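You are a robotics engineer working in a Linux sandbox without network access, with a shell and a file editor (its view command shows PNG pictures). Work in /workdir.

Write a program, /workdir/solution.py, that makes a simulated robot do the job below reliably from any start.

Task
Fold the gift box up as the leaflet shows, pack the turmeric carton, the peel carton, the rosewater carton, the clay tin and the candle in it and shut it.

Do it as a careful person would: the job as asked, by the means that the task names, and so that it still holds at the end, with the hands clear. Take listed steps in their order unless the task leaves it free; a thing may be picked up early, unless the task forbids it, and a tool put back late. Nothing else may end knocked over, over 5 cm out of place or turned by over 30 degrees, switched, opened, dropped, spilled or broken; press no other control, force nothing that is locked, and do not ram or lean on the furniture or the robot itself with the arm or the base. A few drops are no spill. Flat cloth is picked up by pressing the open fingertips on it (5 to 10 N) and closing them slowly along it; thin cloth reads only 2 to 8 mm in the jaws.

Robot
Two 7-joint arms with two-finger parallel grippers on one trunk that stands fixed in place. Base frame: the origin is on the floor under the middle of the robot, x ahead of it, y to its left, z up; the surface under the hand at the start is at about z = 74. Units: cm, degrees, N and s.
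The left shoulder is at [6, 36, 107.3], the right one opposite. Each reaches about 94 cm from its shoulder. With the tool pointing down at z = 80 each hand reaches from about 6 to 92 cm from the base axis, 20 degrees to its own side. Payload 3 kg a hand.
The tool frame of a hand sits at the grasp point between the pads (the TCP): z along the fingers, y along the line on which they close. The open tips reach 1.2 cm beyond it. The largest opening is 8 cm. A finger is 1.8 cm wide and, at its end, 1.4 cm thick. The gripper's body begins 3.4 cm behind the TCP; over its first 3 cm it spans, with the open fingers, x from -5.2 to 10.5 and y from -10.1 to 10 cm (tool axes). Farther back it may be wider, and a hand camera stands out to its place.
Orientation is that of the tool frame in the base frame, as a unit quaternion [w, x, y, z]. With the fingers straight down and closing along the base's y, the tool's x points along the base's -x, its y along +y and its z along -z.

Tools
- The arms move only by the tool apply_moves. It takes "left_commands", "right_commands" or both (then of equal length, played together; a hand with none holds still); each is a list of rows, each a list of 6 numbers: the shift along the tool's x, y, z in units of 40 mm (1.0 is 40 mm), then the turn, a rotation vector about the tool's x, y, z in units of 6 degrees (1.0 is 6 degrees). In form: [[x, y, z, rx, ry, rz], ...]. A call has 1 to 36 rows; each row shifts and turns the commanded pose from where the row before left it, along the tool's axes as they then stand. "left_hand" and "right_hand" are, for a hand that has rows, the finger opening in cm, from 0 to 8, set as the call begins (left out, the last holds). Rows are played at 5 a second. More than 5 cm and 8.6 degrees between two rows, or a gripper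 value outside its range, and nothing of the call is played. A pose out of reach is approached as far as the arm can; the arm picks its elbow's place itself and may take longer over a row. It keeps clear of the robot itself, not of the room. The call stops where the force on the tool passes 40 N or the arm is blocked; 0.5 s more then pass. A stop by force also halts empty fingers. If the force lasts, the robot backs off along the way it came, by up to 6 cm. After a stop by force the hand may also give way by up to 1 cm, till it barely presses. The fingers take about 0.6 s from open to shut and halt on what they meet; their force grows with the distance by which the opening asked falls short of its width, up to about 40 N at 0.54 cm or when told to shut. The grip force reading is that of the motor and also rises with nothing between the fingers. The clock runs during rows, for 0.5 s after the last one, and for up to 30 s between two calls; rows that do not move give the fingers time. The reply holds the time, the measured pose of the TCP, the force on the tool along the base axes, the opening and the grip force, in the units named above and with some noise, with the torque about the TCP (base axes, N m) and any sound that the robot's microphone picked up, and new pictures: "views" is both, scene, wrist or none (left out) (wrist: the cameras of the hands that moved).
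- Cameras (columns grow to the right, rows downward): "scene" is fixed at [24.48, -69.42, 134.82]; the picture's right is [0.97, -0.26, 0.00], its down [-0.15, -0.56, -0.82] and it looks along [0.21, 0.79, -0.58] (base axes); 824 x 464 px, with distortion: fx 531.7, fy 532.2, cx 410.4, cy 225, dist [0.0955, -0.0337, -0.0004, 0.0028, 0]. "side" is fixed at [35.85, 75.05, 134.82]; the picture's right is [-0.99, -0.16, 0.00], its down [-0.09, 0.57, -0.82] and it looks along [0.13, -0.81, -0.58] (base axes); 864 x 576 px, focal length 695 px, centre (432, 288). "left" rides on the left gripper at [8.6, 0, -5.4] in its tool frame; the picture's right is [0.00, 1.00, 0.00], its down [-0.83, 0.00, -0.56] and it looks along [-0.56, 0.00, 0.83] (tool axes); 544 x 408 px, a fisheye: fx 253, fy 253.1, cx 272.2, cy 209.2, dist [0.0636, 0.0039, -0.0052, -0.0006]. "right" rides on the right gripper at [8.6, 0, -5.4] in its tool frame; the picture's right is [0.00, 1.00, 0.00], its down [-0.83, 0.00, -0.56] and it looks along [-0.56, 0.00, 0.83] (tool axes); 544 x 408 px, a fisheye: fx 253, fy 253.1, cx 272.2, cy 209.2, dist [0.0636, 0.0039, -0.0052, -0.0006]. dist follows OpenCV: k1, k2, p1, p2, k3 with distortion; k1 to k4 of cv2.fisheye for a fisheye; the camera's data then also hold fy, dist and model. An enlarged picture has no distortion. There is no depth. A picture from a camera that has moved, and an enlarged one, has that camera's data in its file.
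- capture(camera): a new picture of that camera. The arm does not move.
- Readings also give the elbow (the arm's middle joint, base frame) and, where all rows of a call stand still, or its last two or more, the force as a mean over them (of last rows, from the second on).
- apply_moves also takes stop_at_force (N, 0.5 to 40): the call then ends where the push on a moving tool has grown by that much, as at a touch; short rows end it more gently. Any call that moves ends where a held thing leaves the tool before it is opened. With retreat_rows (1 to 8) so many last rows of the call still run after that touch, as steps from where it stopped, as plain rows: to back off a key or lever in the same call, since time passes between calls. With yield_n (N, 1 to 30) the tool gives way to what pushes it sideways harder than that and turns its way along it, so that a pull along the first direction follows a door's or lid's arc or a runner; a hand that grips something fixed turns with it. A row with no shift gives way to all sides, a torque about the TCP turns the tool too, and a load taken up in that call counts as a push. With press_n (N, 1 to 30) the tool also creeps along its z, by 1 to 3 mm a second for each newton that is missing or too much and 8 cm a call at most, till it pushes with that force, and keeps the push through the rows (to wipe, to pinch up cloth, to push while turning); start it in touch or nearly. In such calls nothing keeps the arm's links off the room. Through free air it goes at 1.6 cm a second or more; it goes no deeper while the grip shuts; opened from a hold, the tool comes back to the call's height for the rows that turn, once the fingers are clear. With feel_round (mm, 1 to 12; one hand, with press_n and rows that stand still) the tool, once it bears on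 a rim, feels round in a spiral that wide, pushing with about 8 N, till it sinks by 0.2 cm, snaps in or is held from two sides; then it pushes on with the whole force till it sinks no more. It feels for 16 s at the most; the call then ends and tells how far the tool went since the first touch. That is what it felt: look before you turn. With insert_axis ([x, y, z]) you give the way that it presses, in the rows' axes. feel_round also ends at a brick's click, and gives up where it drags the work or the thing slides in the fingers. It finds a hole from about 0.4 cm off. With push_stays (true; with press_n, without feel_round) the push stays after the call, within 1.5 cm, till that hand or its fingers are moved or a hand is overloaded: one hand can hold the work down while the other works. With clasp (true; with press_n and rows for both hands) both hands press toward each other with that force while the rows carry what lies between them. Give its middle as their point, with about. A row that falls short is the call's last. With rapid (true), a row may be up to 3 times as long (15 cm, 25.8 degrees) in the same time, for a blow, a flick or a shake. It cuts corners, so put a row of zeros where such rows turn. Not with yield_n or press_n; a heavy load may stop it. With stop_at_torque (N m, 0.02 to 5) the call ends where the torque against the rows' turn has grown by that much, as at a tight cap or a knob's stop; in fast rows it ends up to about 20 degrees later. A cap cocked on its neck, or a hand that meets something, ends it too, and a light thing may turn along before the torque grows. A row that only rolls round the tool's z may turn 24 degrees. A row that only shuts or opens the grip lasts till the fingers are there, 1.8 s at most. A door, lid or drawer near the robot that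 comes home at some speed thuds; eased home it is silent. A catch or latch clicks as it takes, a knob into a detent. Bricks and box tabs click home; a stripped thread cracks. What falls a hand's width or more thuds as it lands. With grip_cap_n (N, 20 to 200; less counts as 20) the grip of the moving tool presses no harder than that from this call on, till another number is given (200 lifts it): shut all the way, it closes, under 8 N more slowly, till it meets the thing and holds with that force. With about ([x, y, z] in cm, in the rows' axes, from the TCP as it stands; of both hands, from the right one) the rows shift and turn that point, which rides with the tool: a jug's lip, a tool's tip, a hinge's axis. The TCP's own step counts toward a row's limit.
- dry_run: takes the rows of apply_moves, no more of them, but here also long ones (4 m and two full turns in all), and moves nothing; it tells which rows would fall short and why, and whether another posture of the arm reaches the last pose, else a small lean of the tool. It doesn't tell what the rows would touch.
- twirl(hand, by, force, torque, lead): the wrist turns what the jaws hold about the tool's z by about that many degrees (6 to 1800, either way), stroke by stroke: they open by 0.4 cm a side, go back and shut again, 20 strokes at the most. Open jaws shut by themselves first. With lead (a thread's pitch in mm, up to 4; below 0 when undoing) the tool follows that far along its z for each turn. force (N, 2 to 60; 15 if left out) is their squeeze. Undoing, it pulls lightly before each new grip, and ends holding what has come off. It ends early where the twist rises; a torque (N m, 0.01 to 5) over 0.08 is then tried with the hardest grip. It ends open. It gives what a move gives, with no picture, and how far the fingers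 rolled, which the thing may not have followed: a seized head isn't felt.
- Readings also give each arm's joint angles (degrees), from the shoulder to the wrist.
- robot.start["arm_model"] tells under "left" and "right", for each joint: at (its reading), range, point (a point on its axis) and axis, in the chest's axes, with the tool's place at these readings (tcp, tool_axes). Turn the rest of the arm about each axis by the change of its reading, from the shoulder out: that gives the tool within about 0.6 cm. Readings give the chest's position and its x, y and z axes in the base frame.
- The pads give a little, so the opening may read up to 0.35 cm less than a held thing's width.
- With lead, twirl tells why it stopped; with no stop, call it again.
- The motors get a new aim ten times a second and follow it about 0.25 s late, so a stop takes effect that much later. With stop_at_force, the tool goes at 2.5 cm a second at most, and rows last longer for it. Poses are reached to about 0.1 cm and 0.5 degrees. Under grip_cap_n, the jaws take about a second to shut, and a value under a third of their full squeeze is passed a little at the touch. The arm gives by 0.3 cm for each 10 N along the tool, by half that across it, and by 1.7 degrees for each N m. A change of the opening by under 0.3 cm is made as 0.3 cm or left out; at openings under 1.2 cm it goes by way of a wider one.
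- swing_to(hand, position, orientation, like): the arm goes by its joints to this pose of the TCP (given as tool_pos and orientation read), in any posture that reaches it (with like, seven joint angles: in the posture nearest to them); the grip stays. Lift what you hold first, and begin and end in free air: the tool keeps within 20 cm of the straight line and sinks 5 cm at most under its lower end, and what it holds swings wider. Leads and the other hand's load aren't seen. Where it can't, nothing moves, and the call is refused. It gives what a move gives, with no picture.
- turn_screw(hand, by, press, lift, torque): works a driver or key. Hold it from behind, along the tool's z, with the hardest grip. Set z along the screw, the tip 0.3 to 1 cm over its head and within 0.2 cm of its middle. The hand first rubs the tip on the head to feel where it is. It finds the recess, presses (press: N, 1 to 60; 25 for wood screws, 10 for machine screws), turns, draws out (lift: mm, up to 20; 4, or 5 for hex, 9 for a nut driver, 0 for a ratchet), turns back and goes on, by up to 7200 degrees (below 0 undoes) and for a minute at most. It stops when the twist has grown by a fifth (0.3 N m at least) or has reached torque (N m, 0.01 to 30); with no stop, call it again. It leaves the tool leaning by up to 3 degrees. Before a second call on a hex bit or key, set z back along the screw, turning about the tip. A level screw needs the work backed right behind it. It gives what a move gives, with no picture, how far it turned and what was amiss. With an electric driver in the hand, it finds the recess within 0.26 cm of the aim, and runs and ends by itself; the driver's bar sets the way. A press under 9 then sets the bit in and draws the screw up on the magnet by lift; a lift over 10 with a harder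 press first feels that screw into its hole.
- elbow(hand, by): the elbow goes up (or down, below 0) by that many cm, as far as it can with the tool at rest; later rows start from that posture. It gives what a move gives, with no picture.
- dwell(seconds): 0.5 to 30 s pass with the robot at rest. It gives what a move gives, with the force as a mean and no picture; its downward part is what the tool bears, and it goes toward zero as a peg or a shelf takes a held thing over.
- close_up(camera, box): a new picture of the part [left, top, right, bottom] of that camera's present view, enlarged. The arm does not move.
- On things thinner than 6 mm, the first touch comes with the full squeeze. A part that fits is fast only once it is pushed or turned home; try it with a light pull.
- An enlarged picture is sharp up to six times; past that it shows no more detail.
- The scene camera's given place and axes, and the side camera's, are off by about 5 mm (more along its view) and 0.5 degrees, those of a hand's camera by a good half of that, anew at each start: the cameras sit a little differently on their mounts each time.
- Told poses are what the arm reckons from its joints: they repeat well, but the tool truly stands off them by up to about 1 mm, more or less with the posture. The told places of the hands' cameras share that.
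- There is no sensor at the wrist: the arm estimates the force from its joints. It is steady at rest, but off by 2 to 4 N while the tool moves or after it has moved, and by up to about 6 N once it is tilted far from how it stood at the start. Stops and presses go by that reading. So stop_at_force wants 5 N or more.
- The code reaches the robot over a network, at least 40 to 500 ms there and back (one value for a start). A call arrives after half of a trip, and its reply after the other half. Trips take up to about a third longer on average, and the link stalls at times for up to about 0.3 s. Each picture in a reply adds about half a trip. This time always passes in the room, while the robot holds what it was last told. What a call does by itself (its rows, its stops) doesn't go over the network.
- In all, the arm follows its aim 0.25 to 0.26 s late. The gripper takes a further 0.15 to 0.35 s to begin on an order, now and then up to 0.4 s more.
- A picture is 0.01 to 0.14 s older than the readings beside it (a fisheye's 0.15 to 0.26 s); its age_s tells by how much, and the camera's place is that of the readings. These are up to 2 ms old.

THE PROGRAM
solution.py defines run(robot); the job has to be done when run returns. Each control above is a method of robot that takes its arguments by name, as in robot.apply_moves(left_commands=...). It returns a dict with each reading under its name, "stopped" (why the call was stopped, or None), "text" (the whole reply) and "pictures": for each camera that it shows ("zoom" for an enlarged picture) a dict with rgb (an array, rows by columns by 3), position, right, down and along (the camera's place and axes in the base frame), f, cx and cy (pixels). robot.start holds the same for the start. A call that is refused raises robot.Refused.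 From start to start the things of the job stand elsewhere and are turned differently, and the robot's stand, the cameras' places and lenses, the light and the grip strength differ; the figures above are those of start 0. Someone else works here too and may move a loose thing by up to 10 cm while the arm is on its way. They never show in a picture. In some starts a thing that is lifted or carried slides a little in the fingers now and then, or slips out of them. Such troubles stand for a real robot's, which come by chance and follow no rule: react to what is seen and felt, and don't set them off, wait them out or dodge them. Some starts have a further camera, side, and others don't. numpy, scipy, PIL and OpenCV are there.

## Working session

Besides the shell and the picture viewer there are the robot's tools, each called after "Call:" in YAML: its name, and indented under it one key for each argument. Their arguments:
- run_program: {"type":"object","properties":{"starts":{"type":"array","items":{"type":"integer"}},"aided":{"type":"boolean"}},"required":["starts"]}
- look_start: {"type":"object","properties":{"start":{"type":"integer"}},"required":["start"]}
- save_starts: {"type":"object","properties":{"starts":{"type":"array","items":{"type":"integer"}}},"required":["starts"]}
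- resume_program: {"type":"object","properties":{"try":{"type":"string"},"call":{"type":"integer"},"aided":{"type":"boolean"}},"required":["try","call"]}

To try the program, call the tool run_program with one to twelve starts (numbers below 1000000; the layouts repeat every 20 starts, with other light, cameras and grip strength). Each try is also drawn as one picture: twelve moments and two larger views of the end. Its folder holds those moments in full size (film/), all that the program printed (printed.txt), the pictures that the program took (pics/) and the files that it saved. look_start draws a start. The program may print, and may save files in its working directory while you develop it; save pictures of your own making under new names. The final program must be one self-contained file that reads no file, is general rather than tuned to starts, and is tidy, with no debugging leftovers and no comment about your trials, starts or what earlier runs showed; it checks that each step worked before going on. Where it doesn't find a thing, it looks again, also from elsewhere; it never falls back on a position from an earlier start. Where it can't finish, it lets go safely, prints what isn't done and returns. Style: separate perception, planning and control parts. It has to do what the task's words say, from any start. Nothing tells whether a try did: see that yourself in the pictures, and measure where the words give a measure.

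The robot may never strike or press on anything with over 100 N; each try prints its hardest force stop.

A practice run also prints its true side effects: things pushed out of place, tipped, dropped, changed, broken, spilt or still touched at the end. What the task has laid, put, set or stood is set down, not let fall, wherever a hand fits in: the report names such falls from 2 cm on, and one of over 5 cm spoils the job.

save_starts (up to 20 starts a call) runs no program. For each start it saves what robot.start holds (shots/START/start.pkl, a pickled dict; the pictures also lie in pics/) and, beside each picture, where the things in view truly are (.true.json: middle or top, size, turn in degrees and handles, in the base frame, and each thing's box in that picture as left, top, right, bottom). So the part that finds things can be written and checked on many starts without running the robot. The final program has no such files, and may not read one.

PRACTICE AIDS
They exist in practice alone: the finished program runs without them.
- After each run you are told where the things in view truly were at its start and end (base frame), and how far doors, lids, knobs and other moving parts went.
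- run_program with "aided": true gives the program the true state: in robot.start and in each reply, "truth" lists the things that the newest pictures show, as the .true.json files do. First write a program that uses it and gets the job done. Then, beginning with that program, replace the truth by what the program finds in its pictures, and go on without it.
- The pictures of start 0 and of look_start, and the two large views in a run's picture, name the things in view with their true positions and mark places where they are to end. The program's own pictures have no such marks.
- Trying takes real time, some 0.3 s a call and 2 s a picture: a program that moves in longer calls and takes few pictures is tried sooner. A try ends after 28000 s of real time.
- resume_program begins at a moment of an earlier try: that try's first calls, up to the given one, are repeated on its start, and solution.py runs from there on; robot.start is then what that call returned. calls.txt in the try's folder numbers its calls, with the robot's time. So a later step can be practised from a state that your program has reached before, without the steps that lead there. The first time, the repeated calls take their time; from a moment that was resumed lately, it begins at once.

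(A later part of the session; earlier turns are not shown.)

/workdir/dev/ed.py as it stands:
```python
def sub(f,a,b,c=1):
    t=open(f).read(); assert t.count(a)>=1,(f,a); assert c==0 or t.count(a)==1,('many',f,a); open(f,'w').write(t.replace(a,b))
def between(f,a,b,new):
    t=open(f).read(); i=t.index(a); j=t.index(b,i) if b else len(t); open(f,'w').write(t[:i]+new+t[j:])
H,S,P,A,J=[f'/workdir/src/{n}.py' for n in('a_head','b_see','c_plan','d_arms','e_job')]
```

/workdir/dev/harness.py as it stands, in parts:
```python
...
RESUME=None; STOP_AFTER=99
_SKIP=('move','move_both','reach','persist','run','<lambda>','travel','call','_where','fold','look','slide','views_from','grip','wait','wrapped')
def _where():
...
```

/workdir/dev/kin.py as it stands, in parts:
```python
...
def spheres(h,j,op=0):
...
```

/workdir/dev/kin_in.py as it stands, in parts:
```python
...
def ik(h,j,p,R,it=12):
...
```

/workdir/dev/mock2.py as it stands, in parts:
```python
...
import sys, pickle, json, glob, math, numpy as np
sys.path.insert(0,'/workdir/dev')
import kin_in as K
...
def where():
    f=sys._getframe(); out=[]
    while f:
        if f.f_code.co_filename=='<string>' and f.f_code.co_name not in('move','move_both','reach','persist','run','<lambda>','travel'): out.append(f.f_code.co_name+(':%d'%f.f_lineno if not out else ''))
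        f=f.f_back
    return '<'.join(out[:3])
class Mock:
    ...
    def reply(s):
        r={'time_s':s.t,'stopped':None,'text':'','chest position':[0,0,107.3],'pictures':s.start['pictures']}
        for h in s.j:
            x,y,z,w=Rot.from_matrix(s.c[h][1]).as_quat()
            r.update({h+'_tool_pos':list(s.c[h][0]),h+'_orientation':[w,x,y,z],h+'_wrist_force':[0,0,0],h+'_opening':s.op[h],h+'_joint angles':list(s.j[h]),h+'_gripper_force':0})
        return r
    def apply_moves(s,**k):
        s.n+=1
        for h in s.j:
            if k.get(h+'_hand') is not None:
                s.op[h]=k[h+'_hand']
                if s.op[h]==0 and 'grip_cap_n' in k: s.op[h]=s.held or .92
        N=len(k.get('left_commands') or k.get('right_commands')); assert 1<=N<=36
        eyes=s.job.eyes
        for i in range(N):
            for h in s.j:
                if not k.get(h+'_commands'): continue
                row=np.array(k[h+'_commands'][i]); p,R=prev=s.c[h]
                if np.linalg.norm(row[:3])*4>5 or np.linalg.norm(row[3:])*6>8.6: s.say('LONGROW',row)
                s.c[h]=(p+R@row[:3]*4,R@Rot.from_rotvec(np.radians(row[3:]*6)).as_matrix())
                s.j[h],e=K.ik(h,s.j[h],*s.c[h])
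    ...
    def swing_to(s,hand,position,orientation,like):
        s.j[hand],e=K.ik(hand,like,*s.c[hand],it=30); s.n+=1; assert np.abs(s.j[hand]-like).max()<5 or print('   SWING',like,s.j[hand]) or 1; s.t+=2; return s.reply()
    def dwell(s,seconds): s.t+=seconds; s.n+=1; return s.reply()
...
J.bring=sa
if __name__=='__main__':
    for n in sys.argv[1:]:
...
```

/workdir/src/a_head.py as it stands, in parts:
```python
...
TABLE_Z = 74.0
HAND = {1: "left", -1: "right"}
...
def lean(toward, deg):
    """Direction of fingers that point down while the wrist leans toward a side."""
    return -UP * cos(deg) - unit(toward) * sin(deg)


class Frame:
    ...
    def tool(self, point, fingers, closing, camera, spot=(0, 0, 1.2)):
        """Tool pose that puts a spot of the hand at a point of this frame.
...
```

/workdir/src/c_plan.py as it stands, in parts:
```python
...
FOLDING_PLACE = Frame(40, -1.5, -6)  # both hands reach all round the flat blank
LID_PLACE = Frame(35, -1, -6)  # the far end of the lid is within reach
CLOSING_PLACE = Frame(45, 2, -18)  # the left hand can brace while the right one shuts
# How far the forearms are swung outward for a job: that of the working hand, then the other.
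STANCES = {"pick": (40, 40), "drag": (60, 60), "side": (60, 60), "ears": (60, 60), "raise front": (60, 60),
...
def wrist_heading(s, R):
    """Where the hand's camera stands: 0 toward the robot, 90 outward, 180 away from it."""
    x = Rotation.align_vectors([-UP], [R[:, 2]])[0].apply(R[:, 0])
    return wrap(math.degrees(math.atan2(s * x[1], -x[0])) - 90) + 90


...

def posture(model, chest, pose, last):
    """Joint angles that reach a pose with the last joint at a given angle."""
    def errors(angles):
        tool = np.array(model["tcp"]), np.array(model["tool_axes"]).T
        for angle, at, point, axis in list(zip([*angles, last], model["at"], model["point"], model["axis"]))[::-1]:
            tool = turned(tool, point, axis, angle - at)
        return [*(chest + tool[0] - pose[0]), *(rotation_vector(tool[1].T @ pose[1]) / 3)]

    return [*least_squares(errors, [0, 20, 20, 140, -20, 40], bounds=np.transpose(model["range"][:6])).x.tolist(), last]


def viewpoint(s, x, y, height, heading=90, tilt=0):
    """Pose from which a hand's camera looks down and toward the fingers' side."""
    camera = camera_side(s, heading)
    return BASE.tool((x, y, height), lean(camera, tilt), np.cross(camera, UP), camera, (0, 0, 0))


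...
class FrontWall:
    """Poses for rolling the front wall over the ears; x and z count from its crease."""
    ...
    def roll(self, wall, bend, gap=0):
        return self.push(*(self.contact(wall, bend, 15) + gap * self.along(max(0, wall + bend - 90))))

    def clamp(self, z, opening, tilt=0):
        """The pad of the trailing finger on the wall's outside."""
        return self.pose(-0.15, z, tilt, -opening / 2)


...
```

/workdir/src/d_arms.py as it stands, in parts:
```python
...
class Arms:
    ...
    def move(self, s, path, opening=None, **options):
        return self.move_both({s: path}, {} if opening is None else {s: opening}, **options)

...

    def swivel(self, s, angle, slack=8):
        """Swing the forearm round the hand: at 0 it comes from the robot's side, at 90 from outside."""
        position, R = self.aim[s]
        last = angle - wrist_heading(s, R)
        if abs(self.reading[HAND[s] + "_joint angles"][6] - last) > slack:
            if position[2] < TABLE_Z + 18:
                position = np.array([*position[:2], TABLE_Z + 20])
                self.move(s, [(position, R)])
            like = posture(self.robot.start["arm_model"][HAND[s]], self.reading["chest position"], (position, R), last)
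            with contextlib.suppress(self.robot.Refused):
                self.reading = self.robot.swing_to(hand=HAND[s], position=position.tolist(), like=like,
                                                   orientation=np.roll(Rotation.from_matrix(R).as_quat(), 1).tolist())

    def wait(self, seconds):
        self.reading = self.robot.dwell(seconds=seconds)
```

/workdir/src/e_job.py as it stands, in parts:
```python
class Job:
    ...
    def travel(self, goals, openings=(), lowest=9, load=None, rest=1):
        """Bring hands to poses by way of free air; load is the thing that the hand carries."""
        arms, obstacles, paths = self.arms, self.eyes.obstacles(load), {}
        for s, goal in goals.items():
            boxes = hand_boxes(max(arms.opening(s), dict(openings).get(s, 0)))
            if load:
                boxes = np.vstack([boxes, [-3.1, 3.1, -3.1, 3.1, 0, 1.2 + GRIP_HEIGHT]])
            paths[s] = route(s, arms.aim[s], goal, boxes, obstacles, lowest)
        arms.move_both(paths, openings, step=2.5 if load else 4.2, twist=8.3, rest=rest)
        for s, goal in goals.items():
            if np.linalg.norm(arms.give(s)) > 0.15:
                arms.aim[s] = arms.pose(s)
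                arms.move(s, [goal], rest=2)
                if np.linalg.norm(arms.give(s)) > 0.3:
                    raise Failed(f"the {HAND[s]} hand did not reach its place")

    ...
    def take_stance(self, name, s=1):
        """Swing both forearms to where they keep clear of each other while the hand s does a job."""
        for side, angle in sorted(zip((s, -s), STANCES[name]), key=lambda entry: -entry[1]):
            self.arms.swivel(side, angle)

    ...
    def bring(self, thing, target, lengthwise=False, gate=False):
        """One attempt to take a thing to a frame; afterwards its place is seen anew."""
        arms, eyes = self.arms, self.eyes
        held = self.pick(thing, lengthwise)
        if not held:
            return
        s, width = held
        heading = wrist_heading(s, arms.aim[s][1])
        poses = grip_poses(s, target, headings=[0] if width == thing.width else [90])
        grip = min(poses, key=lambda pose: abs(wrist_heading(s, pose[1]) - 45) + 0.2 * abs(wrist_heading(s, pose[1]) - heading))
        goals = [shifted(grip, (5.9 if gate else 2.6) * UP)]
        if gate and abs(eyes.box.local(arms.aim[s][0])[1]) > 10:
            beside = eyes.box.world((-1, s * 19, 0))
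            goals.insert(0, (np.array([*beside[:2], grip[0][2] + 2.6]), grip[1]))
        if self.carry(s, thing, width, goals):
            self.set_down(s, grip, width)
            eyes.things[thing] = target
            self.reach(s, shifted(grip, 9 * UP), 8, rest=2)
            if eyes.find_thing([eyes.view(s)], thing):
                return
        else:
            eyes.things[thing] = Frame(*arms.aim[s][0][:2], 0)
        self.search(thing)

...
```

```bash
cd /workdir && python3 - <<'E'
import sys; sys.path.insert(0,'/workdir/dev')
from ed import *
between(P,'def posture(','def viewpoint(','''def posture(swivel, heading):
    """Rough joint angles of an arm whose elbow is swung outward by an angle, for a heading of its wrist."""
    if swivel == 0:
        return [22, -10, 0, 147, 0, 45, 20 - heading]
    return [-80, swivel, 105, 148, -swivel, 20 + 0.65 * swivel, 18 + 0.9 * swivel - heading]


''')
between(A,'    def swivel(','    def wait(','''    def swivel(self, s, angle):
        """Swing the elbow outward by an angle from the upright; the hand must be in free air."""
        position, R = self.aim[s]
        like, joints = posture(angle, wrist_heading(s, R)), self.reading[HAND[s] + "_joint angles"]
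        if abs(joints[2] - like[2]) < 25 and (angle == 0 or abs(joints[1] - like[1]) < 6):
            return
        if position[2] < TABLE_Z + 18:
            position = np.array([*position[:2], TABLE_Z + 20])
            self.move(s, [(position, R)])
        with contextlib.suppress(self.robot.Refused):
            self.reading = self.robot.swing_to(hand=HAND[s], position=position.tolist(), like=like,
                                               orientation=np.roll(Rotation.from_matrix(R).as_quat(), 1).tolist())

''')
sub(J,'Swing both forearms','Swing both elbows')
between(P,'# How far the forearms','GRIP_HEIGHT','''# How far the elbows are swung outward for a job: that of the working hand, then the other.
STANCES = {"pick": (0, 0), "drag": (35, 35), "side": (35, 35), "ears": (35, 35), "raise front": (35, 35),
           "roll front": (35, 35), "move tray": (35, 35), "wing": (35, 35), "back wall": (35, 35), "shut": (35, 35)}
''')
sub('/workdir/dev/mock2.py'," assert np.abs(s.j[hand]-like).max()<5 or print('   SWING',like,s.j[hand]) or 1;","")
sub('/workdir/dev/mock2.py',"'reach','persist','run','<lambda>','travel')","'reach','persist','run','<lambda>','travel','play')")
sub('/workdir/dev/harness.py',"_SKIP=('move',","_SKIP=('play','move',")
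E
cat > dev/stance.py <<'E'
"""python3 dev/stance.py START [phase names]  : clearance of the arms for each pair of swivels"""
import sys,numpy as np
sys.path.insert(0,'/workdir/dev')
import mock2 as M, kin_in as K
from scipy.spatial.transform import Rotation as Rot
from multiprocessing import Pool
G=M.G; ANG=[0,20,30,40,50,60]
def record(n):
    PH=[]; m=M.Mock(n); m.say=lambda *a:None
    def stance(job,name,s=1): PH.append([name,s,[dict(m.c)],[]])
    G['Job'].take_stance=stance
    def apply(**k):
        for h in m.j:
            if k.get(h+'_hand') is not None:
                m.op[h]=k[h+'_hand']
                if m.op[h]==0 and 'grip_cap_n' in k: m.op[h]=m.held or .92
        w=M.where()
        for i in range(len(k.get('left_commands') or k.get('right_commands'))):
            for h in m.j:
                if k.get(h+'_commands'):
                    row=np.array(k[h+'_commands'][i]); p,R=m.c[h]; m.c[h]=(p+R@row[:3]*4,R@Rot.from_rotvec(np.radians(row[3:]*6)).as_matrix())
            if PH: PH[-1][2].append(dict(m.c)); PH[-1][3].append(w)
        return m.reply()
    m.apply_moves=apply
    import io,contextlib
    with contextlib.redirect_stdout(io.StringIO()): G['run'](m)
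    return PH
def track(a):
    h,ang,poses=a; s=1 if h=='left' else -1
    j,e=K.ik(h,G['posture'](ang,G['wrist_heading'](s,poses[0][1])),*poses[0],it=30); out=[]; worst=(99,0); un=0; last=None; low=99
    for k,p in enumerate(poses):
        if p is not last:
            j,e=K.ik(h,j,*p); sp,names=K.spheres(h,j); last=p; un=max(un,e)
            mg=np.minimum(j-K.LO,K.HI-j); worst=min(worst,(mg.min(),mg.argmin()+1))
            link=np.array([n[1] in '3456' for n in names]); low=min(low,(sp[link,2]-sp[link,3]).min()-74)
        out.append(sp)
    return np.array(out),names,worst,un,low
def table(ph,pool):
    name,s,rows,wh=ph
    T={h:pool.map(track,[(h,a,[r[h] for r in rows]) for a in ANG]) for h in('left','right')}
    hw,ho=(G['HAND'][s],G['HAND'][-s]); names=T['left'][0][1]; Hm=np.array([n[1] in '78' for n in names]); C=np.zeros((len(ANG),)*2); Wh={}
    for i in range(len(ANG)):
        for k in range(len(ANG)):
            a,b=T[hw][i][0][::2],T[ho][k][0][::2]
            d=np.linalg.norm(a[:,:,None,:3]-b[:,None,:,:3],axis=3)-a[:,:,None,3]-b[:,None,:,3]+20*(Hm[:,None]&Hm[None,:])
            C[i,k]=d.min(); t,x,y=np.unravel_index(d.argmin(),d.shape); Wh[i,k]=(wh[max(0,2*t-1)],names[x],names[y])
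    return C,Wh,[[t[2:] for t in T[h]] for h in(hw,ho)]
if __name__=='__main__':
    PH=record(int(sys.argv[1])); pool=Pool(8)
    for ph in PH:
        if sys.argv[2:] and ph[0] not in sys.argv[2:] or not sys.argv[2:] and ph[0]=='pick': continue
        C,Wh,lim=table(ph,pool); print('==',ph[0],'worker',G['HAND'][ph[1]],len(ph[2]),'rows; columns other',ANG)
        f=lambda t:f'lim {t[0][0]:.0f}(j{t[0][1]})'+(f' UN {t[1]:.1f}' if t[1]>.1 else '')+(f' low {t[2]:.0f}' if t[2]<14 else '')
        for i,a in enumerate(ANG): print(f'  {a:3d}',' '.join(f'{c:5.1f}' for c in C[i]),f(lim[0][i]),*(Wh[i,C[i].argmax()] if C[i].max()<6 else ()))
        print('   other:',' | '.join(f(t) for t in lim[1]))
E
nproc; time python3 dev/stance.py 3
```

```text
2
== drag worker left 68 rows; columns other [0, 20, 30, 40, 50, 60]
    0   5.1   7.5   7.9   8.2   8.6   8.8 lim 16(j4)
   20   5.1   7.5   7.9   8.2   8.6   8.8 lim 18(j4)
   30   5.1   7.5   7.9   8.2   8.6   8.8 lim 19(j4)
   40   5.1   7.5   7.9   8.2   8.6   8.8 lim 20(j4)
   50   5.1   7.5   7.9   8.2   8.6   8.8 lim 21(j4)
   60   5.1   7.5   7.9   8.2   8.6   8.8 lim 22(j4)
   other: lim 22(j4) | lim 23(j4) UN 17.2 | lim 24(j4) | lim 25(j4) | lim 21(j2) | lim 15(j2)
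== side worker left 213 rows; columns other [0, 20, 30, 40, 50, 60]
    0  -4.0   4.0   4.0   4.0   4.0   4.0 lim 21(j4) lift_edge:1228<fold<fold_flap L8.6 L6.2
   20  -7.0   0.1   0.1   0.1   0.1   0.1 lim 7(j3) push_over:1238<fold<fold_flap L5.9 L6.3
   30   1.0   4.0   4.0   4.0   4.0   4.0 lim 21(j4) lift_edge:1228<fold<fold_flap L8.6 L6.2
   40   1.0   4.0   4.0   4.0   4.0   4.0 lim 22(j4) lift_edge:1228<fold<fold_flap L8.6 L6.2
   50   1.0   4.0   4.0   4.0   4.0   4.0 lim 22(j4) lift_edge:1228<fold<fold_flap L8.6 L6.2
   60   1.0   4.0   4.0   4.0   4.0   4.0 lim 24(j4) lift_edge:1228<fold<fold_flap L8.6 L6.2
   other: lim 16(j4) | lim 15(j4) | lim 15(j4) | lim 17(j4) low 14 | lim 18(j4) low 14 | lim 20(j4) low 14
== side worker right 212 rows; columns other [0, 20, 30, 40, 50, 60]
    0  -0.7   4.3   4.3   4.3   4.3   4.3 lim 14(j4) lift_edge:1228<fold<fold_flap L8.6 L6.2
   20  -7.6   0.9   0.9   0.9   0.9   0.9 lim 0(j3) push_over:1241<fold<fold_flap L5.9 L6.3
   30  -7.5   0.8   0.8   0.8   0.8   0.8 lim 2(j3) push_over:1241<fold<fold_flap L5.9 L6.3
   40   2.1   4.3   4.3   4.3   4.3   4.3 lim 16(j4) lift_edge:1228<fold<fold_flap L8.6 L6.2
   50   2.1   4.3   4.3   4.3   4.3   4.3 lim 18(j4) lift_edge:1228<fold<fold_flap L8.6 L6.2
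   60   2.1   4.3   4.3   4.3   4.3   4.3 lim 19(j4) lift_edge:1228<fold<fold_flap L8.6 L6.2
   other: lim 19(j4) | lim 19(j4) | lim 19(j4) | lim 21(j4) | lim 22(j4) low 14 | lim 24(j4) low 14
== ears worker left 178 rows; columns other [0, 20, 30, 40, 50, 60]
    0   0.0   8.2   8.7   9.9  10.0  10.0 lim 9(j4)
   20   0.0   5.9   6.5   7.6   8.7   9.3 lim 0(j3) UN 5.7
   30   0.0   8.2   8.7   9.9  10.0  10.0 lim 16(j4)
   40   0.0   8.2   8.7   9.9  10.0  10.0 lim 16(j4)
   50   0.0   8.2   8.7   9.9  10.0  10.0 lim 16(j4)
   60   0.0   8.2   8.7   9.9  10.0  10.0 lim 17(j4)
   other: lim 18(j4) | lim 19(j4) | lim 20(j4) | lim 20(j4) | lim 22(j4) | lim 23(j4)
== ears worker right 177 rows; columns other [0, 20, 30, 40, 50, 60]
    0  -0.0   6.0   6.6   7.5   8.4   9.1 lim 6(j4)
   20  -0.0   4.9   5.5   6.3   7.1   7.8 lim 0(j3) UN 2.1
   30  -0.0   6.0   6.6   7.5   8.4   9.1 lim 12(j4)
   40  -0.0   6.0   6.6   7.5   8.4   9.1 lim 13(j4)
   50  -0.0   6.0   6.6   7.5   8.4   9.1 lim 13(j4)
   60  -0.0   6.0   6.6   7.5   8.4   9.1 lim 13(j4)
   other: lim 24(j4) | lim 24(j4) | lim 24(j4) | lim 25(j4) | lim 27(j4) | lim 25(j2)
== raise front worker right 135 rows; columns other [0, 20, 30, 40, 50, 60]
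    0  -0.1   6.7   7.5   8.2   8.8   9.2 lim 5(j4)
   20  -0.1   6.7   7.5   8.2   8.8   9.2 lim 1(j3)
   30  -0.1   6.7   7.5   8.2   8.8   9.2 lim 8(j4)
   40  -0.1   6.7   7.5   8.2   8.8   9.2 lim 10(j4)
   50  -0.1   6.7   7.5   8.2   8.8   9.2 lim 11(j4)
   60  -0.1   6.7   7.5   8.2   8.8   9.2 lim 12(j4)
   other: lim 17(j4) | lim 18(j4) | lim 18(j4) | lim 19(j4) | lim 20(j4) | lim 18(j2)
== roll front worker right 162 rows; columns other [0, 20, 30, 40, 50, 60]
    0   1.6   8.0   8.4   9.0   9.6  10.0 lim 0(j3) UN 2.2
   20   1.6   8.0   8.4   9.0   9.6  10.0 lim 0(j3) UN 2.9
   30   1.6   8.0   8.4   9.0   9.6  10.0 lim 0(j3) UN 2.9
   40   1.6   8.0   8.4   9.0   9.6  10.0 lim 0(j3) UN 2.8
   50   1.6   8.0   8.4   9.0   9.6  10.0 lim 0(j3) UN 2.4
   60   1.6   8.0   8.4   9.0   9.6  10.0 lim 10(j4)
   other: lim 17(j4) | lim 17(j4) | lim 17(j4) | lim 18(j4) | lim 20(j4) | lim 20(j2)
== move tray worker right 58 rows; columns other [0, 20, 30, 40, 50, 60]
    0   5.5   5.5   5.5   5.5   5.5   5.5 lim 12(j4) slide:1395<move_tray L5.9 L8.13
   20  16.8  16.8  16.8  16.8  16.8  16.8 lim 9(j4)
   30  16.8  16.8  16.8  16.8  16.8  16.8 lim 10(j4)
   40  16.8  16.8  16.8  16.8  16.8  16.8 lim 12(j4)
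   50  16.8  16.8  16.8  16.8  16.8  16.8 lim 13(j4)
   60  16.8  16.8  16.8  16.8  16.8  16.8 lim 16(j4)
   other: lim 17(j4) | lim 18(j4) | lim 18(j4) | lim 19(j4) | lim 21(j4) | lim 22(j4)
== wing worker left 211 rows; columns other [0, 20, 30, 40, 50, 60]
    0  -4.2   4.4   4.4   4.4   4.4   4.4 lim 24(j4) lift_edge:1228<fold<fold_flap L8.6 L6.2
   20   0.8   4.4   4.4   4.4   4.4   4.4 lim 24(j4) lift_edge:1228<fold<fold_flap L8.6 L6.2
   30   1.0   4.4   4.4   4.4   4.4   4.4 lim 25(j4) lift_edge:1228<fold<fold_flap L8.6 L6.2
   40   1.0   4.4   4.4   4.4   4.4   4.4 lim 26(j4) lift_edge:1228<fold<fold_flap L8.6 L6.2
   50   1.0   4.4   4.4   4.4   4.4   4.4 lim 27(j4) lift_edge:1228<fold<fold_flap L8.6 L6.2
   60   1.0   4.4   4.4   4.4   4.4   4.4 lim 28(j4) lift_edge:1228<fold<fold_flap L8.6 L6.2
   other: lim 21(j4) | lim 22(j4) | lim 22(j4) | lim 23(j4) | lim 25(j4) | lim 26(j4) low 14
== wing worker right 214 rows; columns other [0, 20, 30, 40, 50, 60]
    0  -3.4   4.2   4.2   4.2   4.2   4.2 lim 27(j4) lift_edge:1228<fold<fold_flap L8.6 L6.2
   20   2.5   4.2   4.2   4.2   4.2   4.2 lim 27(j4) lift_edge:1228<fold<fold_flap L8.6 L6.2
   30   2.5   4.2   4.2   4.2   4.2   4.2 lim 28(j4) lift_edge:1228<fold<fold_flap L8.6 L6.2
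   40   2.5   4.2   4.2   4.2   4.2   4.2 lim 29(j4) lift_edge:1228<fold<fold_flap L8.6 L6.2
   50   2.5   4.2   4.2   4.2   4.2   4.2 lim 30(j4) lift_edge:1228<fold<fold_flap L8.6 L6.2
   60   2.5   4.2   4.2   4.2   4.2   4.2 lim 31(j4) lift_edge:1228<fold<fold_flap L8.6 L6.2
   other: lim 30(j4) | lim 30(j4) | lim 30(j4) | lim 31(j4) | lim 33(j4) | lim 27(j2)
== back wall worker left 177 rows; columns other [0, 20, 30, 40, 50, 60]
    0  -6.6   3.1   3.1   3.1   3.1   3.1 lim 11(j6) low 14 raise_back_wall:1432<fold_back L5.9 L8.26
   20  -6.6   3.3   4.5   4.5   4.5   4.5 lim 19(j4) raise_back_wall:1425<fold_back L8.13 L6.3
   30  -6.6   4.5   4.5   4.5   4.5   4.5 lim 18(j4) raise_back_wall:1425<fold_back L8.13 L6.3
   40  -6.6   4.5   4.5   4.5   4.5   4.5 lim 19(j4) raise_back_wall:1425<fold_back L8.13 L6.3
   50  -6.6   4.5   4.5   4.5   4.5   4.5 lim 21(j4) raise_back_wall:1425<fold_back L8.13 L6.3
   60  -6.6   4.5   4.5   4.5   4.5   4.5 lim 22(j2) raise_back_wall:1425<fold_back L8.13 L6.3
   other: lim 12(j4) | lim 8(j4) | lim 9(j4) | lim 11(j6) | lim 13(j4) | lim 16(j4)
== move tray worker right 67 rows; columns other [0, 20, 30, 40, 50, 60]
    0   3.2   3.2   3.2   3.2   3.2   3.2 lim 13(j4) slide:1395<move_tray L5.9 L8.13
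   20  12.3  12.3  12.3  12.3  12.3  12.3 lim 10(j4)
   30  12.3  12.3  12.3  12.3  12.3  12.3 lim 10(j4)
   40  12.3  12.3  12.3  12.3  12.3  12.3 lim 12(j4)
   50  12.3  12.3  12.3  12.3  12.3  12.3 lim 16(j4)
   60  12.3  12.3  12.3  12.3  12.3  12.3 lim 17(j4)
   other: lim 24(j4) | lim 24(j4) | lim 25(j4) | lim 26(j4) | lim 27(j4) | lim 28(j4)
== shut worker right 121 rows; columns other [0, 20, 30, 40, 50, 60]
    0  -1.2   5.8   7.5   7.5   7.5   7.5 lim 31(j4)
   20  -1.2   5.8   7.5   7.5   7.5   7.5 lim 31(j4)
   30  -1.2   5.8   7.5   7.5   7.5   7.5 lim 32(j4)
   40  -1.2   5.8   7.5   7.5   7.5   7.5 lim 33(j4)
   50  -1.2   5.8   7.5   7.5   7.5   7.5 lim 34(j4)
   60  -1.2   5.8   7.5   7.5   7.5   7.5 lim 29(j2)
   other: lim 20(j4) | lim 12(j4) | lim 14(j4) low 13 | lim 16(j6) low 13 | lim 20(j4) low 12 | lim 21(j4) low 12
real	0m12.052s
user	0m16.850s
sys	0m0.938s
```

```bash
cd /workdir && cat > /tmp/t.py <<'E'
import sys,numpy as np
sys.path.insert(0,'/workdir/dev')
import stance as S, kin_in as K
G=S.G
np.set_printoptions(precision=0,suppress=True,linewidth=220)
PH=S.record(3)
def rng(h,like,rows):
    s=1 if h=='left' else -1; hd=G['wrist_heading'](s,rows[0][h][1]); like=np.array(like,float); like[6]-=hd
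    j,e=K.ik(h,like,*rows[0][h],it=40); J=[j]; un=0
    for r in rows:
        j,e=K.ik(h,j,*r[h]); J.append(j); un=max(un,e)
    J=np.array(J); return ' '.join(f'{a:4.0f}..{b:4.0f}' for a,b in zip(J.min(0),J.max(0)))+(f' UN{un:.1f}' if un>.1 else '')+f' m{np.minimum(J-K.LO,K.HI-J).min():.0f}'
for name,s,rows,wh in PH:
    if name=='pick': continue
    for h in('left','right'):
        print(f'{name:12s}{h[0]}{"*" if G["HAND"][s]==h else " "}',rng(h,[-80,45,105,148,-45,49,58],rows),'|',rng(h,[100,-45,-75,148,-45,49,58],rows)[:32],rng(h,[100,-45,-75,148,-45,49,58],rows).split()[-1])
E
python3 /tmp/t.py
```

```text
drag        l* -100.. -10   33..  55   48.. 107  134.. 154  -89.. -48   21..  59  -42..  23 m20 |   80.. 164  -55.. -38 -131.. -73 m0
drag        r   -83.. -23   38..  75   60.. 103   94.. 149  -73.. -54   44..  58  -31..  50 m24 |   97.. 157  -75.. -38 -120.. -77 m7
side        l*  -85..  -2   18..  44   30.. 109  138.. 152  -72.. -30   13..  48  -34..  70 m22 |   98.. 164  -50.. -18 -138.. -74 m0
side        r   -90..  -8   29..  47   35.. 109  145.. 157  -76.. -44    5..  50  -35..  12 m17 |   91.. 164  -48.. -32 -138.. -72 m0
side        l   -84.. -15   34..  45   44.. 108  142.. 153  -67.. -42   14..  48  -32..  -9 m21 |   97.. 164  -45.. -35 -135.. -72 m0
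side        r*  -92..   1   11..  48   24.. 112  143.. 157  -82.. -22    6..  50  -38..  82 m17 |   91.. 164  -48.. -11 -142.. -71 m0
ears        l*  -82..  -6   22..  56   34.. 107  123.. 158  -91.. -30   24..  57 -114..  78 m16 |   98.. 164  -64.. -22 -136.. -73 m0
ears        r   -89.. -31   38..  59   49.. 108  113.. 153  -61.. -43   35..  50  -37.. -28 m21 |   91.. 149  -59.. -38 -131.. -72 m15
ears        l   -81.. -20   36..  63   50.. 105  101.. 148  -56.. -39   41..  48  -42.. -31 m26 |   99.. 160  -63.. -36 -130.. -75 m4
ears        r*  -86.. -12   20..  60   34.. 105  130.. 161  -95.. -28   18..  60  -99..  88 m13 |   94.. 164  -63.. -20 -143.. -75 m0
raise front l   -86.. -31   44..  72   67.. 110  113.. 154  -60.. -45   47..  74 -120.. -29 m20 |   94.. 149  -72.. -44 -113.. -70 m15
raise front r*  -90.. -67  -25..  52  105.. 130  150.. 164  -71.. -46    3..  53  -34..  52 m10 |   90.. 113  -52..  25  -75.. -50 m10
roll front  l  -103.. -32   41..  68   67.. 113  118.. 155  -59.. -40   45..  72 -118.. -28 m19 |   77.. 148  -68.. -41 -113.. -67 m16
roll front  r* -116.. -63  -23..  49  111.. 164  149.. 166  -58..  36    1..  50  -61..  28 UN2.7 m0 |   32.. 117  -49..  21  -69..   7 m8
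move tray   l   -85.. -79   43..  46  104.. 110  148.. 154  -46.. -45   48..  48  -31.. -28 m20 |   95.. 101  -46.. -43  -76.. -70 m20
move tray   r*  -91..  19   15..  49   14.. 111  139.. 162 -117.. -45   -8..  50  -35..  65 m12 |   89.. 164  -49.. -22 -133.. -69 m0
wing        l*  -79..  -6   30..  59   36.. 103  111.. 148  -60.. -36   30..  48  -38..  53 m26 |  101.. 164  -66.. -30 -135.. -77 m0
wing        r   -86.. -29   40..  54   50.. 105  127.. 150  -60.. -42   26..  50  -40.. -20 m24 |   94.. 151  -54.. -40 -130.. -75 m13
wing        l   -73.. -23   39..  59   52..  98  119.. 142  -56.. -41   34..  48  -36.. -32 m32 |  107.. 157  -59.. -39 -128.. -82 m7
wing        r*  -83.. -14   29..  54   35.. 101  120.. 145  -65.. -37   24..  51  -41..  63 m29 |   98.. 164  -55.. -29 -143.. -79 m0
back wall   l*  -82..  -4   18..  70   41.. 106   76.. 154 -121.. -25   13..  91  -44..  27 m20 |  107.. 164  -98.. -40 -120.. -77 m0
back wall   r   -81..  60   12..  46  -34.. 100  119.. 159 -162.. -46  -33..  51  -37..  95 UN8.7 m0 |   95.. 164  -49.. -18 -129.. -75 m0
move tray   l   -79.. -66   43..  44   89.. 103  132.. 148  -45.. -43   48..  51  -39.. -31 m26 |  101.. 114  -44.. -43  -91.. -77 m26
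move tray   r* -106..  24   16..  47   15.. 112  134.. 160 -119.. -34   -8..  51  -50..  68 m14 |   80.. 164  -56.. -17 -129.. -73 m0
shut        l   -78.. -42   38..  48   45..  99  132.. 156 -105.. -39   -3..  50  -46.. -13 m18 |  102.. 138  -48.. -38 -135.. -81 m18
shut        r*  -74..  -1   33..  63   48..  97   75.. 141  -56.. -27   41..  82  -41..  15 m33 |  110.. 164  -71.. -42 -117.. -83 m0
```

```bash
cd /workdir && cat > /tmp/t.py <<'E'
import sys,numpy as np
sys.path.insert(0,'/workdir/dev')
import stance as S, kin_in as K
G=S.G
np.set_printoptions(precision=0,suppress=True,linewidth=220)
PH=S.record(3)
def show(name,h,ang):
  for nm,s,rows,wh in PH:
    if nm!=name: continue
    print(name,h,ang); s=1 if h=='left' else -1
    j,e=K.ik(h,G['posture'](ang,G['wrist_heading'](s,rows[0][h][1])),*rows[0][h],it=40); last=j; print('start',j)
    for r,w in zip(rows[1:],wh):
        j,e=K.ik(h,j,*r[h])
        if np.abs(j-last).max()>22: last=j; print('  ',w[:30],j,r[h][0],K.fk(h,j)[3][:3,3],round(e,1))
    return
show('back wall','right',45); show('roll front','right',45)
E
python3 /tmp/t.py
```

```text
back wall right 45
start [-81.  46. 100. 144. -46.  51. -37.]
   take_front_wall:1377<raise_bac [-68.  35.  92. 156. -53.  28. -17.] [ 38. -10.  90.] [ 20. -50. 133.] 0.0
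   take_front_wall:1377<raise_bac [-44.  23.  75. 159. -57.  10.  -1.] [32. -5. 86.] [ 22. -40. 136.] 0.0
   take_front_wall:1377<raise_bac [-18.  18.  54. 157. -64.   1.  13.] [29. -3. 84.] [ 22. -34. 136.] 0.0
   take_front_wall:1377<raise_bac [  6.  19.  32. 152. -81.  -3.  33.] [28. -2. 82.] [ 22. -30. 135.] 0.0
   take_front_wall:1379<raise_bac [  11.   25.   27.  145. -107.   -3.   58.] [28. -2. 80.] [ 25. -28. 133.] 0.0
   release:1362<raise_back_wall<f [ 12.  16.  24. 155. -78.  -7.  30.] [28. -3. 82.] [ 21. -29. 136.] 0.0
   views_from:1023<look_at_box<lo [-22.  15.  57. 161. -56.  -1.   5.] [29. -5. 84.] [ 20. -34. 137.] 0.0
   views_from:1023<look_at_box<lo [-53.  21.  83. 162. -52.  10.  -7.] [32. -7. 86.] [ 20. -41. 136.] 0.0
   views_from:1023<look_at_box<lo [-77.  36. 100. 159. -50.  30. -20.] [ 37. -12.  91.] [ 18. -51. 134.] 0.0
roll front right 45
start [-91.  49. 111. 156. -47.  50. -31.]
   roll_front_wall:1344<fold_fron [-84.  33. 116. 166. -57.  33.  -5.] [ 31. -11.  91.] [ 15. -49. 136.] 0.0
   roll_front_wall:1344<fold_fron [-68.   6. 124. 165. -55.  19.  23.] [23. -5. 85.] [ 12. -32. 139.] 0.0
   roll_front_wall:1346<fold_fron [-80. -11. 131. 158. -33.   8.   1.] [31. -5. 83.] [ 10. -24. 137.] 0.0
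   roll_front_wall:1351<fold_fron [-103.  -18.  152.  154.  -23.    3.  -10.] [33. -5. 79.] [ 14. -20. 135.] 0.0
   roll_front_wall:1351<fold_fron [-116.  -18.  164.  153.    1.    7.  -33.] [33. -5. 78.] [ 16. -21. 135.] 2.7
   roll_front_wall:1351<fold_fron [-110.  -21.  164.  150.   28.   12.  -56.] [34. -5. 77.] [ 15. -19. 134.] 0.6
   views_from:1023<look_at_box<lo [-93.  -4. 142. 156.  11.  20. -46.] [33. -6. 85.] [ 12. -27. 138.] 0.0
   views_from:1023<look_at_box<lo [-104.   17.  135.  160.  -11.   28.  -46.] [ 37. -13.  92.] [ 11. -41. 139.] 0.0
```

```bash
cd /workdir && cat > /tmp/t.py <<'E'
import sys,numpy as np
sys.path.insert(0,'/workdir/dev')
import stance as S, kin_in as K
G=S.G; globals().update({k:v for k,v in G.items() if k[0]!='_'})
np.set_printoptions(precision=0,suppress=True,linewidth=220)
def manifold(h,pose,j0):
    j,e=K.ik(h,j0,*pose,it=60); out=[]
    for sg in(1,-1):
        q=j.copy(); prev=None; part=[]
        for k in range(150):
            Jm=K.jac(h,K.fk(h,q)); u,sv,vt=np.linalg.svd(Jm); n=vt[6]
            n=n*(sg if prev is None else np.sign(n@prev)); prev=n
            if k%12==0: part.append((q.copy(),sv[5],K.fk(h,q)[3][:3,3]))
            q,e=K.ik(h,q+n*2.5,*pose)
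            if e>.05 or np.minimum(q-K.LO,K.HI-q).min()<1: break
        out=part[::-1]+out[1:] if sg==-1 else part
    for q,sv,el in out: print('   ',q,f'{sv:.3f}',el)
box=LID_PLACE
for ln in(18,8):
    print('front grip lean',ln); manifold('right',box.tool((-7.1,-1,2),lean(-V,ln),U,-V),[-60,40,80,150,-70,20,0])
print('clamp'); manifold('right',FrontWall(FOLDING_PLACE,-1).clamp(.8,1),[-60,40,80,150,-70,20,0])
print('roll'); manifold('right',FrontWall(FOLDING_PLACE,-1).roll(90,90),[-60,40,80,150,-70,20,0])
E
python3 /tmp/t.py
```

```text
front grip lean 18
    [ -43.   82.   67.  151. -115.   56.   28.] 0.195 [ 34. -52. 108.]
    [ -34.   63.   63.  149. -111.   38.   37.] 0.159 [ 35. -46. 118.]
    [ -21.   46.   55.  147. -109.   21.   45.] 0.121 [ 33. -39. 126.]
    [  -4.   35.   41.  144. -112.    8.   56.] 0.088 [ 30. -32. 130.]
    [  12.   30.   27.  140. -121.   -0.   72.] 0.073 [ 27. -28. 131.]
    [  22.   29.   20.  136. -137.   -4.   93.] 0.091 [ 25. -25. 131.]
    [  27.   29.   19.  133. -156.   -6.  115.] 0.124 [ 24. -23. 131.]
front grip lean 8
    [136.  49. -64. 147.  95.  43. -91.] 0.151 [ -8. -12. 125.]
    [122.  34. -51. 147.  88.  27. -91.] 0.118 [ -0. -14. 130.]
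    [103.  26. -34. 147.  80.  16. -89.] 0.089 [  6. -16. 133.]
    [ 84.  22. -15. 148.  71.   8. -84.] 0.069 [ 10. -17. 134.]
    [ 66.  20.   1. 151.  58.   2. -75.] 0.062 [ 13. -19. 134.]
    [ 54.  20.  10. 153.  38.  -1. -59.] 0.084 [ 16. -20. 134.]
    [ 47.  20.  12. 155.  15.  -2. -41.] 0.136 [ 17. -21. 134.]
    [ 43.  20.  11. 156.  -8.  -3. -23.] 0.122 [ 19. -22. 134.]
    [ 38.  21.  11. 154. -31.  -2.  -5.] 0.081 [ 20. -23. 134.]
    [ 29.  23.  16. 151. -53.   1.  12.] 0.060 [ 22. -25. 133.]
    [ 13.  26.  29. 149. -70.   7.  25.] 0.066 [ 25. -27. 133.]
    [ -4.  33.  45. 147. -81.  17.  31.] 0.093 [ 29. -32. 131.]
    [-20.  46.  59. 147. -90.  32.  33.] 0.133 [ 33. -38. 126.]
    [-31.  64.  68. 147. -98.  49.  31.] 0.175 [ 35. -45. 118.]
    [ -39.   84.   72.  148. -106.   68.   27.] 0.211 [ 36. -50. 108.]
clamp
    [141.  86. -73. 144. 101.  77. -88.] 0.221 [-14. -10. 107.]
    [134.  66. -68. 143.  92.  58. -90.] 0.194 [ -9.  -9. 117.]
    [124.  48. -60. 144.  82.  41. -89.] 0.154 [ -3. -10. 125.]
    [110.  35. -47. 145.  70.  27. -84.] 0.120 [  4. -13. 130.]
    [ 93.  27. -33. 147.  57.  17. -76.] 0.101 [  9. -15. 132.]
    [ 77.  23. -19. 149.  40.  12. -64.] 0.101 [ 13. -17. 133.]
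    [ 63.  22.  -8. 151.  21.   8. -50.] 0.131 [ 16. -19. 134.]
    [ 50.  21.  -0. 151.   1.   8. -35.] 0.198 [ 18. -21. 134.]
    [ 37.  21.   8. 151. -20.   8. -19.] 0.134 [ 21. -23. 134.]
    [ 23.  23.  18. 149. -39.  11.  -5.] 0.102 [ 23. -26. 133.]
    [  7.  27.  32. 147. -56.  17.   6.] 0.100 [ 26. -29. 132.]
    [-10.  35.  46. 145. -70.  26.  15.] 0.119 [ 29. -34. 130.]
    [-24.  48.  59. 144. -81.  40.  20.] 0.152 [ 33. -40. 126.]
    [-34.  65.  68. 143. -92.  57.  21.] 0.192 [ 35. -46. 118.]
    [ -41.   85.   73.  144. -101.   76.   19.] 0.220 [ 35. -51. 108.]
roll
    [142.  62. -69. 148.  89.  40. -83.] 0.155 [-12. -12. 120.]
    [132.  44. -61. 149.  79.  23. -81.] 0.108 [ -5. -13. 127.]
    [120.  32. -51. 151.  63.  10. -72.] 0.077 [  1. -15. 131.]
    [110.  25. -44. 154.  42.   4. -57.] 0.070 [  5. -16. 133.]
    [104.  22. -42. 156.  20.   2. -39.] 0.077 [  7. -18. 134.]
    [ 98.  20. -42. 157.  -4.   1. -22.] 0.087 [  9. -19. 135.]
    [ 91.  18. -40. 156. -27.   2.  -4.] 0.100 [ 11. -20. 135.]
    [ 78.  17. -31. 154. -47.   5.  11.] 0.093 [ 13. -21. 136.]
    [ 60.  15. -15. 152. -60.   9.  21.] 0.083 [ 16. -23. 136.]
    [ 40.  15.   4. 150. -68.  13.  26.] 0.086 [ 18. -25. 136.]
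    [ 19.  16.  24. 149. -74.  18.  30.] 0.094 [ 20. -27. 135.]
    [ -1.  21.  44. 149. -81.  25.  33.] 0.104 [ 23. -31. 135.]
    [-18.  31.  61. 148. -88.  37.  34.] 0.117 [ 27. -35. 132.]
    [-30.  48.  72. 148. -96.  53.  34.] 0.149 [ 32. -42. 126.]
    [ -37.   68.   77.  149. -104.   72.   31.] 0.190 [ 35. -48. 117.]
    [ -42.   89.   79.  150. -113.   90.   26.] 0.208 [ 35. -51. 106.]
```

```bash
cd /workdir && cat > /tmp/t.py <<'E'
import sys,numpy as np
sys.path.insert(0,'/workdir/dev')
import stance as S, kin_in as K
G=S.G
PH=S.record(3)
def rng(h,ang,rows):
    s=1 if h=='left' else -1
    j,e=K.ik(h,G['posture'](ang,G['wrist_heading'](s,rows[0][h][1])),*rows[0][h],it=40); J=[j]; un=0; sv=9; last=None; low=99
    for r in rows:
        if r[h] is last: continue
        last=r[h]; j,e=K.ik(h,j,*r[h]); J.append(j); un=max(un,e); F=K.fk(h,j); sv=min(sv,np.linalg.svd(K.jac(h,F))[1][5]); low=min(low,F[3][2,3]-74)
    J=np.array(J); m=np.minimum(J-K.LO,K.HI-J)
    return f's{sv*100:3.0f} m{m.min():3.0f}j{m.min(0).argmin()+1} el{low:3.0f} end{J[-1,1]:3.0f}'+('U' if un>.1 else ' ')
for name,s,rows,wh in PH:
    if name=='pick': continue
    for h in('left','right'):
        print(f'{name:12s}{h[0]}{"*" if G["HAND"][s]==h else " "}',' | '.join(rng(h,a,rows) for a in(40,50,60,70)))
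E
python3 /tmp/t.py
```

```text
drag        l* s  8 m 20j4 el 52 end 43  | s 12 m 21j4 el 48 end 52  | s 16 m 22j4 el 42 end 64  | s 19 m 20j2 el 36 end 75 
drag        r  s 14 m 25j4 el 39 end 53  | s 16 m 21j2 el 36 end 61  | s 17 m 15j2 el 34 end 69  | s 17 m  9j2 el 31 end 78 
side        l* s  5 m 22j4 el 54 end 37  | s  8 m 22j4 el 52 end 42  | s 12 m 24j4 el 48 end 51  | s 16 m 25j4 el 43 end 61 
side        r  s  7 m 17j4 el 56 end 42  | s  9 m 18j4 el 51 end 50  | s 14 m 20j4 el 44 end 60  | s 17 m 21j4 el 38 end 71 
side        l  s  9 m 21j4 el 54 end 38  | s 12 m 22j4 el 50 end 47  | s 15 m 24j4 el 44 end 58  | s 18 m 23j2 el 38 end 69 
side        r* s  3 m 16j4 el 56 end 41  | s  5 m 18j4 el 54 end 44  | s 10 m 19j4 el 50 end 51  | s 14 m 20j7 el 45 end 60 
ears        l* s  7 m 16j4 el 51 end 53  | s 10 m 16j4 el 48 end 60  | s 14 m 17j4 el 43 end 69  | s 15 m 17j4 el 37 end 79 
ears        r  s 11 m 20j4 el 47 end 39  | s 15 m 22j4 el 43 end 49  | s 17 m 23j4 el 40 end 60  | s 19 m 19j2 el 36 end 70 
ears        l  s 11 m 25j4 el 44 end 35  | s 14 m 27j4 el 41 end 45  | s 17 m 25j2 el 38 end 56  | s 18 m 17j2 el 35 end 68 
ears        r* s  6 m 13j4 el 52 end 58  | s  9 m 13j4 el 48 end 64  | s 12 m 13j4 el 43 end 72  | s 14 m 12j7 el 37 end 81 
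raise front l  s 13 m 19j4 el 42 end 41  | s 15 m 20j4 el 39 end 50  | s 17 m 18j2 el 36 end 60  | s 18 m 12j2 el 33 end 70 
raise front r* s  8 m 10j4 el 57 end 47  | s  5 m 11j4 el 51 end 59  | s  6 m 12j4 el 50 end 63  | s 12 m 12j4 el 44 end 73 
roll front  l  s 13 m 18j4 el 43 end 37  | s 14 m 20j4 el 40 end 46  | s 16 m 20j2 el 37 end 56  | s 18 m 14j2 el 34 end 67 
roll front  r* s  7 m  0j3 el 58 end 29U | s  4 m  0j3 el 54 end 29U | s  7 m 10j4 el 50 end 55  | s 12 m 10j4 el 45 end 67 
move tray   l  s 13 m 19j4 el 59 end 39  | s 15 m 21j4 el 55 end 49  | s 17 m 22j4 el 51 end 59  | s 19 m 23j4 el 45 end 70 
move tray   r* s  2 m 12j4 el 57 end 46  | s  4 m 13j4 el 53 end 49  | s 11 m 16j4 el 46 end 59  | s 15 m 16j4 el 39 end 69 
wing        l* s  9 m 26j4 el 46 end 34  | s 13 m 27j4 el 44 end 43  | s 17 m 28j4 el 41 end 53  | s 19 m 22j2 el 37 end 64 
wing        r  s 12 m 23j4 el 49 end 37  | s 15 m 25j4 el 45 end 48  | s 18 m 26j4 el 41 end 59  | s 20 m 19j2 el 36 end 70 
wing        l  s 12 m 31j4 el 47 end 34  | s 15 m 33j4 el 43 end 45  | s 18 m 27j2 el 39 end 57  | s 21 m 18j2 el 35 end 68 
wing        r* s  9 m 29j4 el 49 end 38  | s 13 m 30j4 el 46 end 45  | s 17 m 31j4 el 43 end 55  | s 20 m 25j2 el 39 end 65 
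back wall   l* s  4 m 19j4 el 40 end 32  | s  9 m 21j4 el 38 end 44  | s 12 m 22j2 el 37 end 56  | s 13 m 17j2 el 35 end 67 
back wall   r  s  3 m 11j6 el 57 end 45  | s  4 m 13j4 el 53 end 49  | s 11 m 16j4 el 46 end 59  | s 15 m 16j4 el 39 end 70 
move tray   l  s 13 m 26j4 el 58 end 38  | s 16 m 27j4 el 54 end 48  | s 18 m 28j4 el 50 end 59  | s 20 m 29j4 el 45 end 69 
move tray   r* s  3 m 12j4 el 57 end 33  | s  6 m 16j4 el 51 end 53  | s 12 m 17j4 el 44 end 64  | s 16 m 18j4 el 38 end 74 
shut        l  s  4 m 16j6 el 55 end 38  | s  7 m 20j4 el 46 end 43  | s 12 m 21j4 el 40 end 56  | s 16 m 16j2 el 33 end 68 
shut        r* s 10 m 33j4 el 44 end 35  | s 11 m 34j4 el 43 end 46  | s 12 m 29j2 el 41 end 57  | s 12 m 23j2 el 39 end 68 
```

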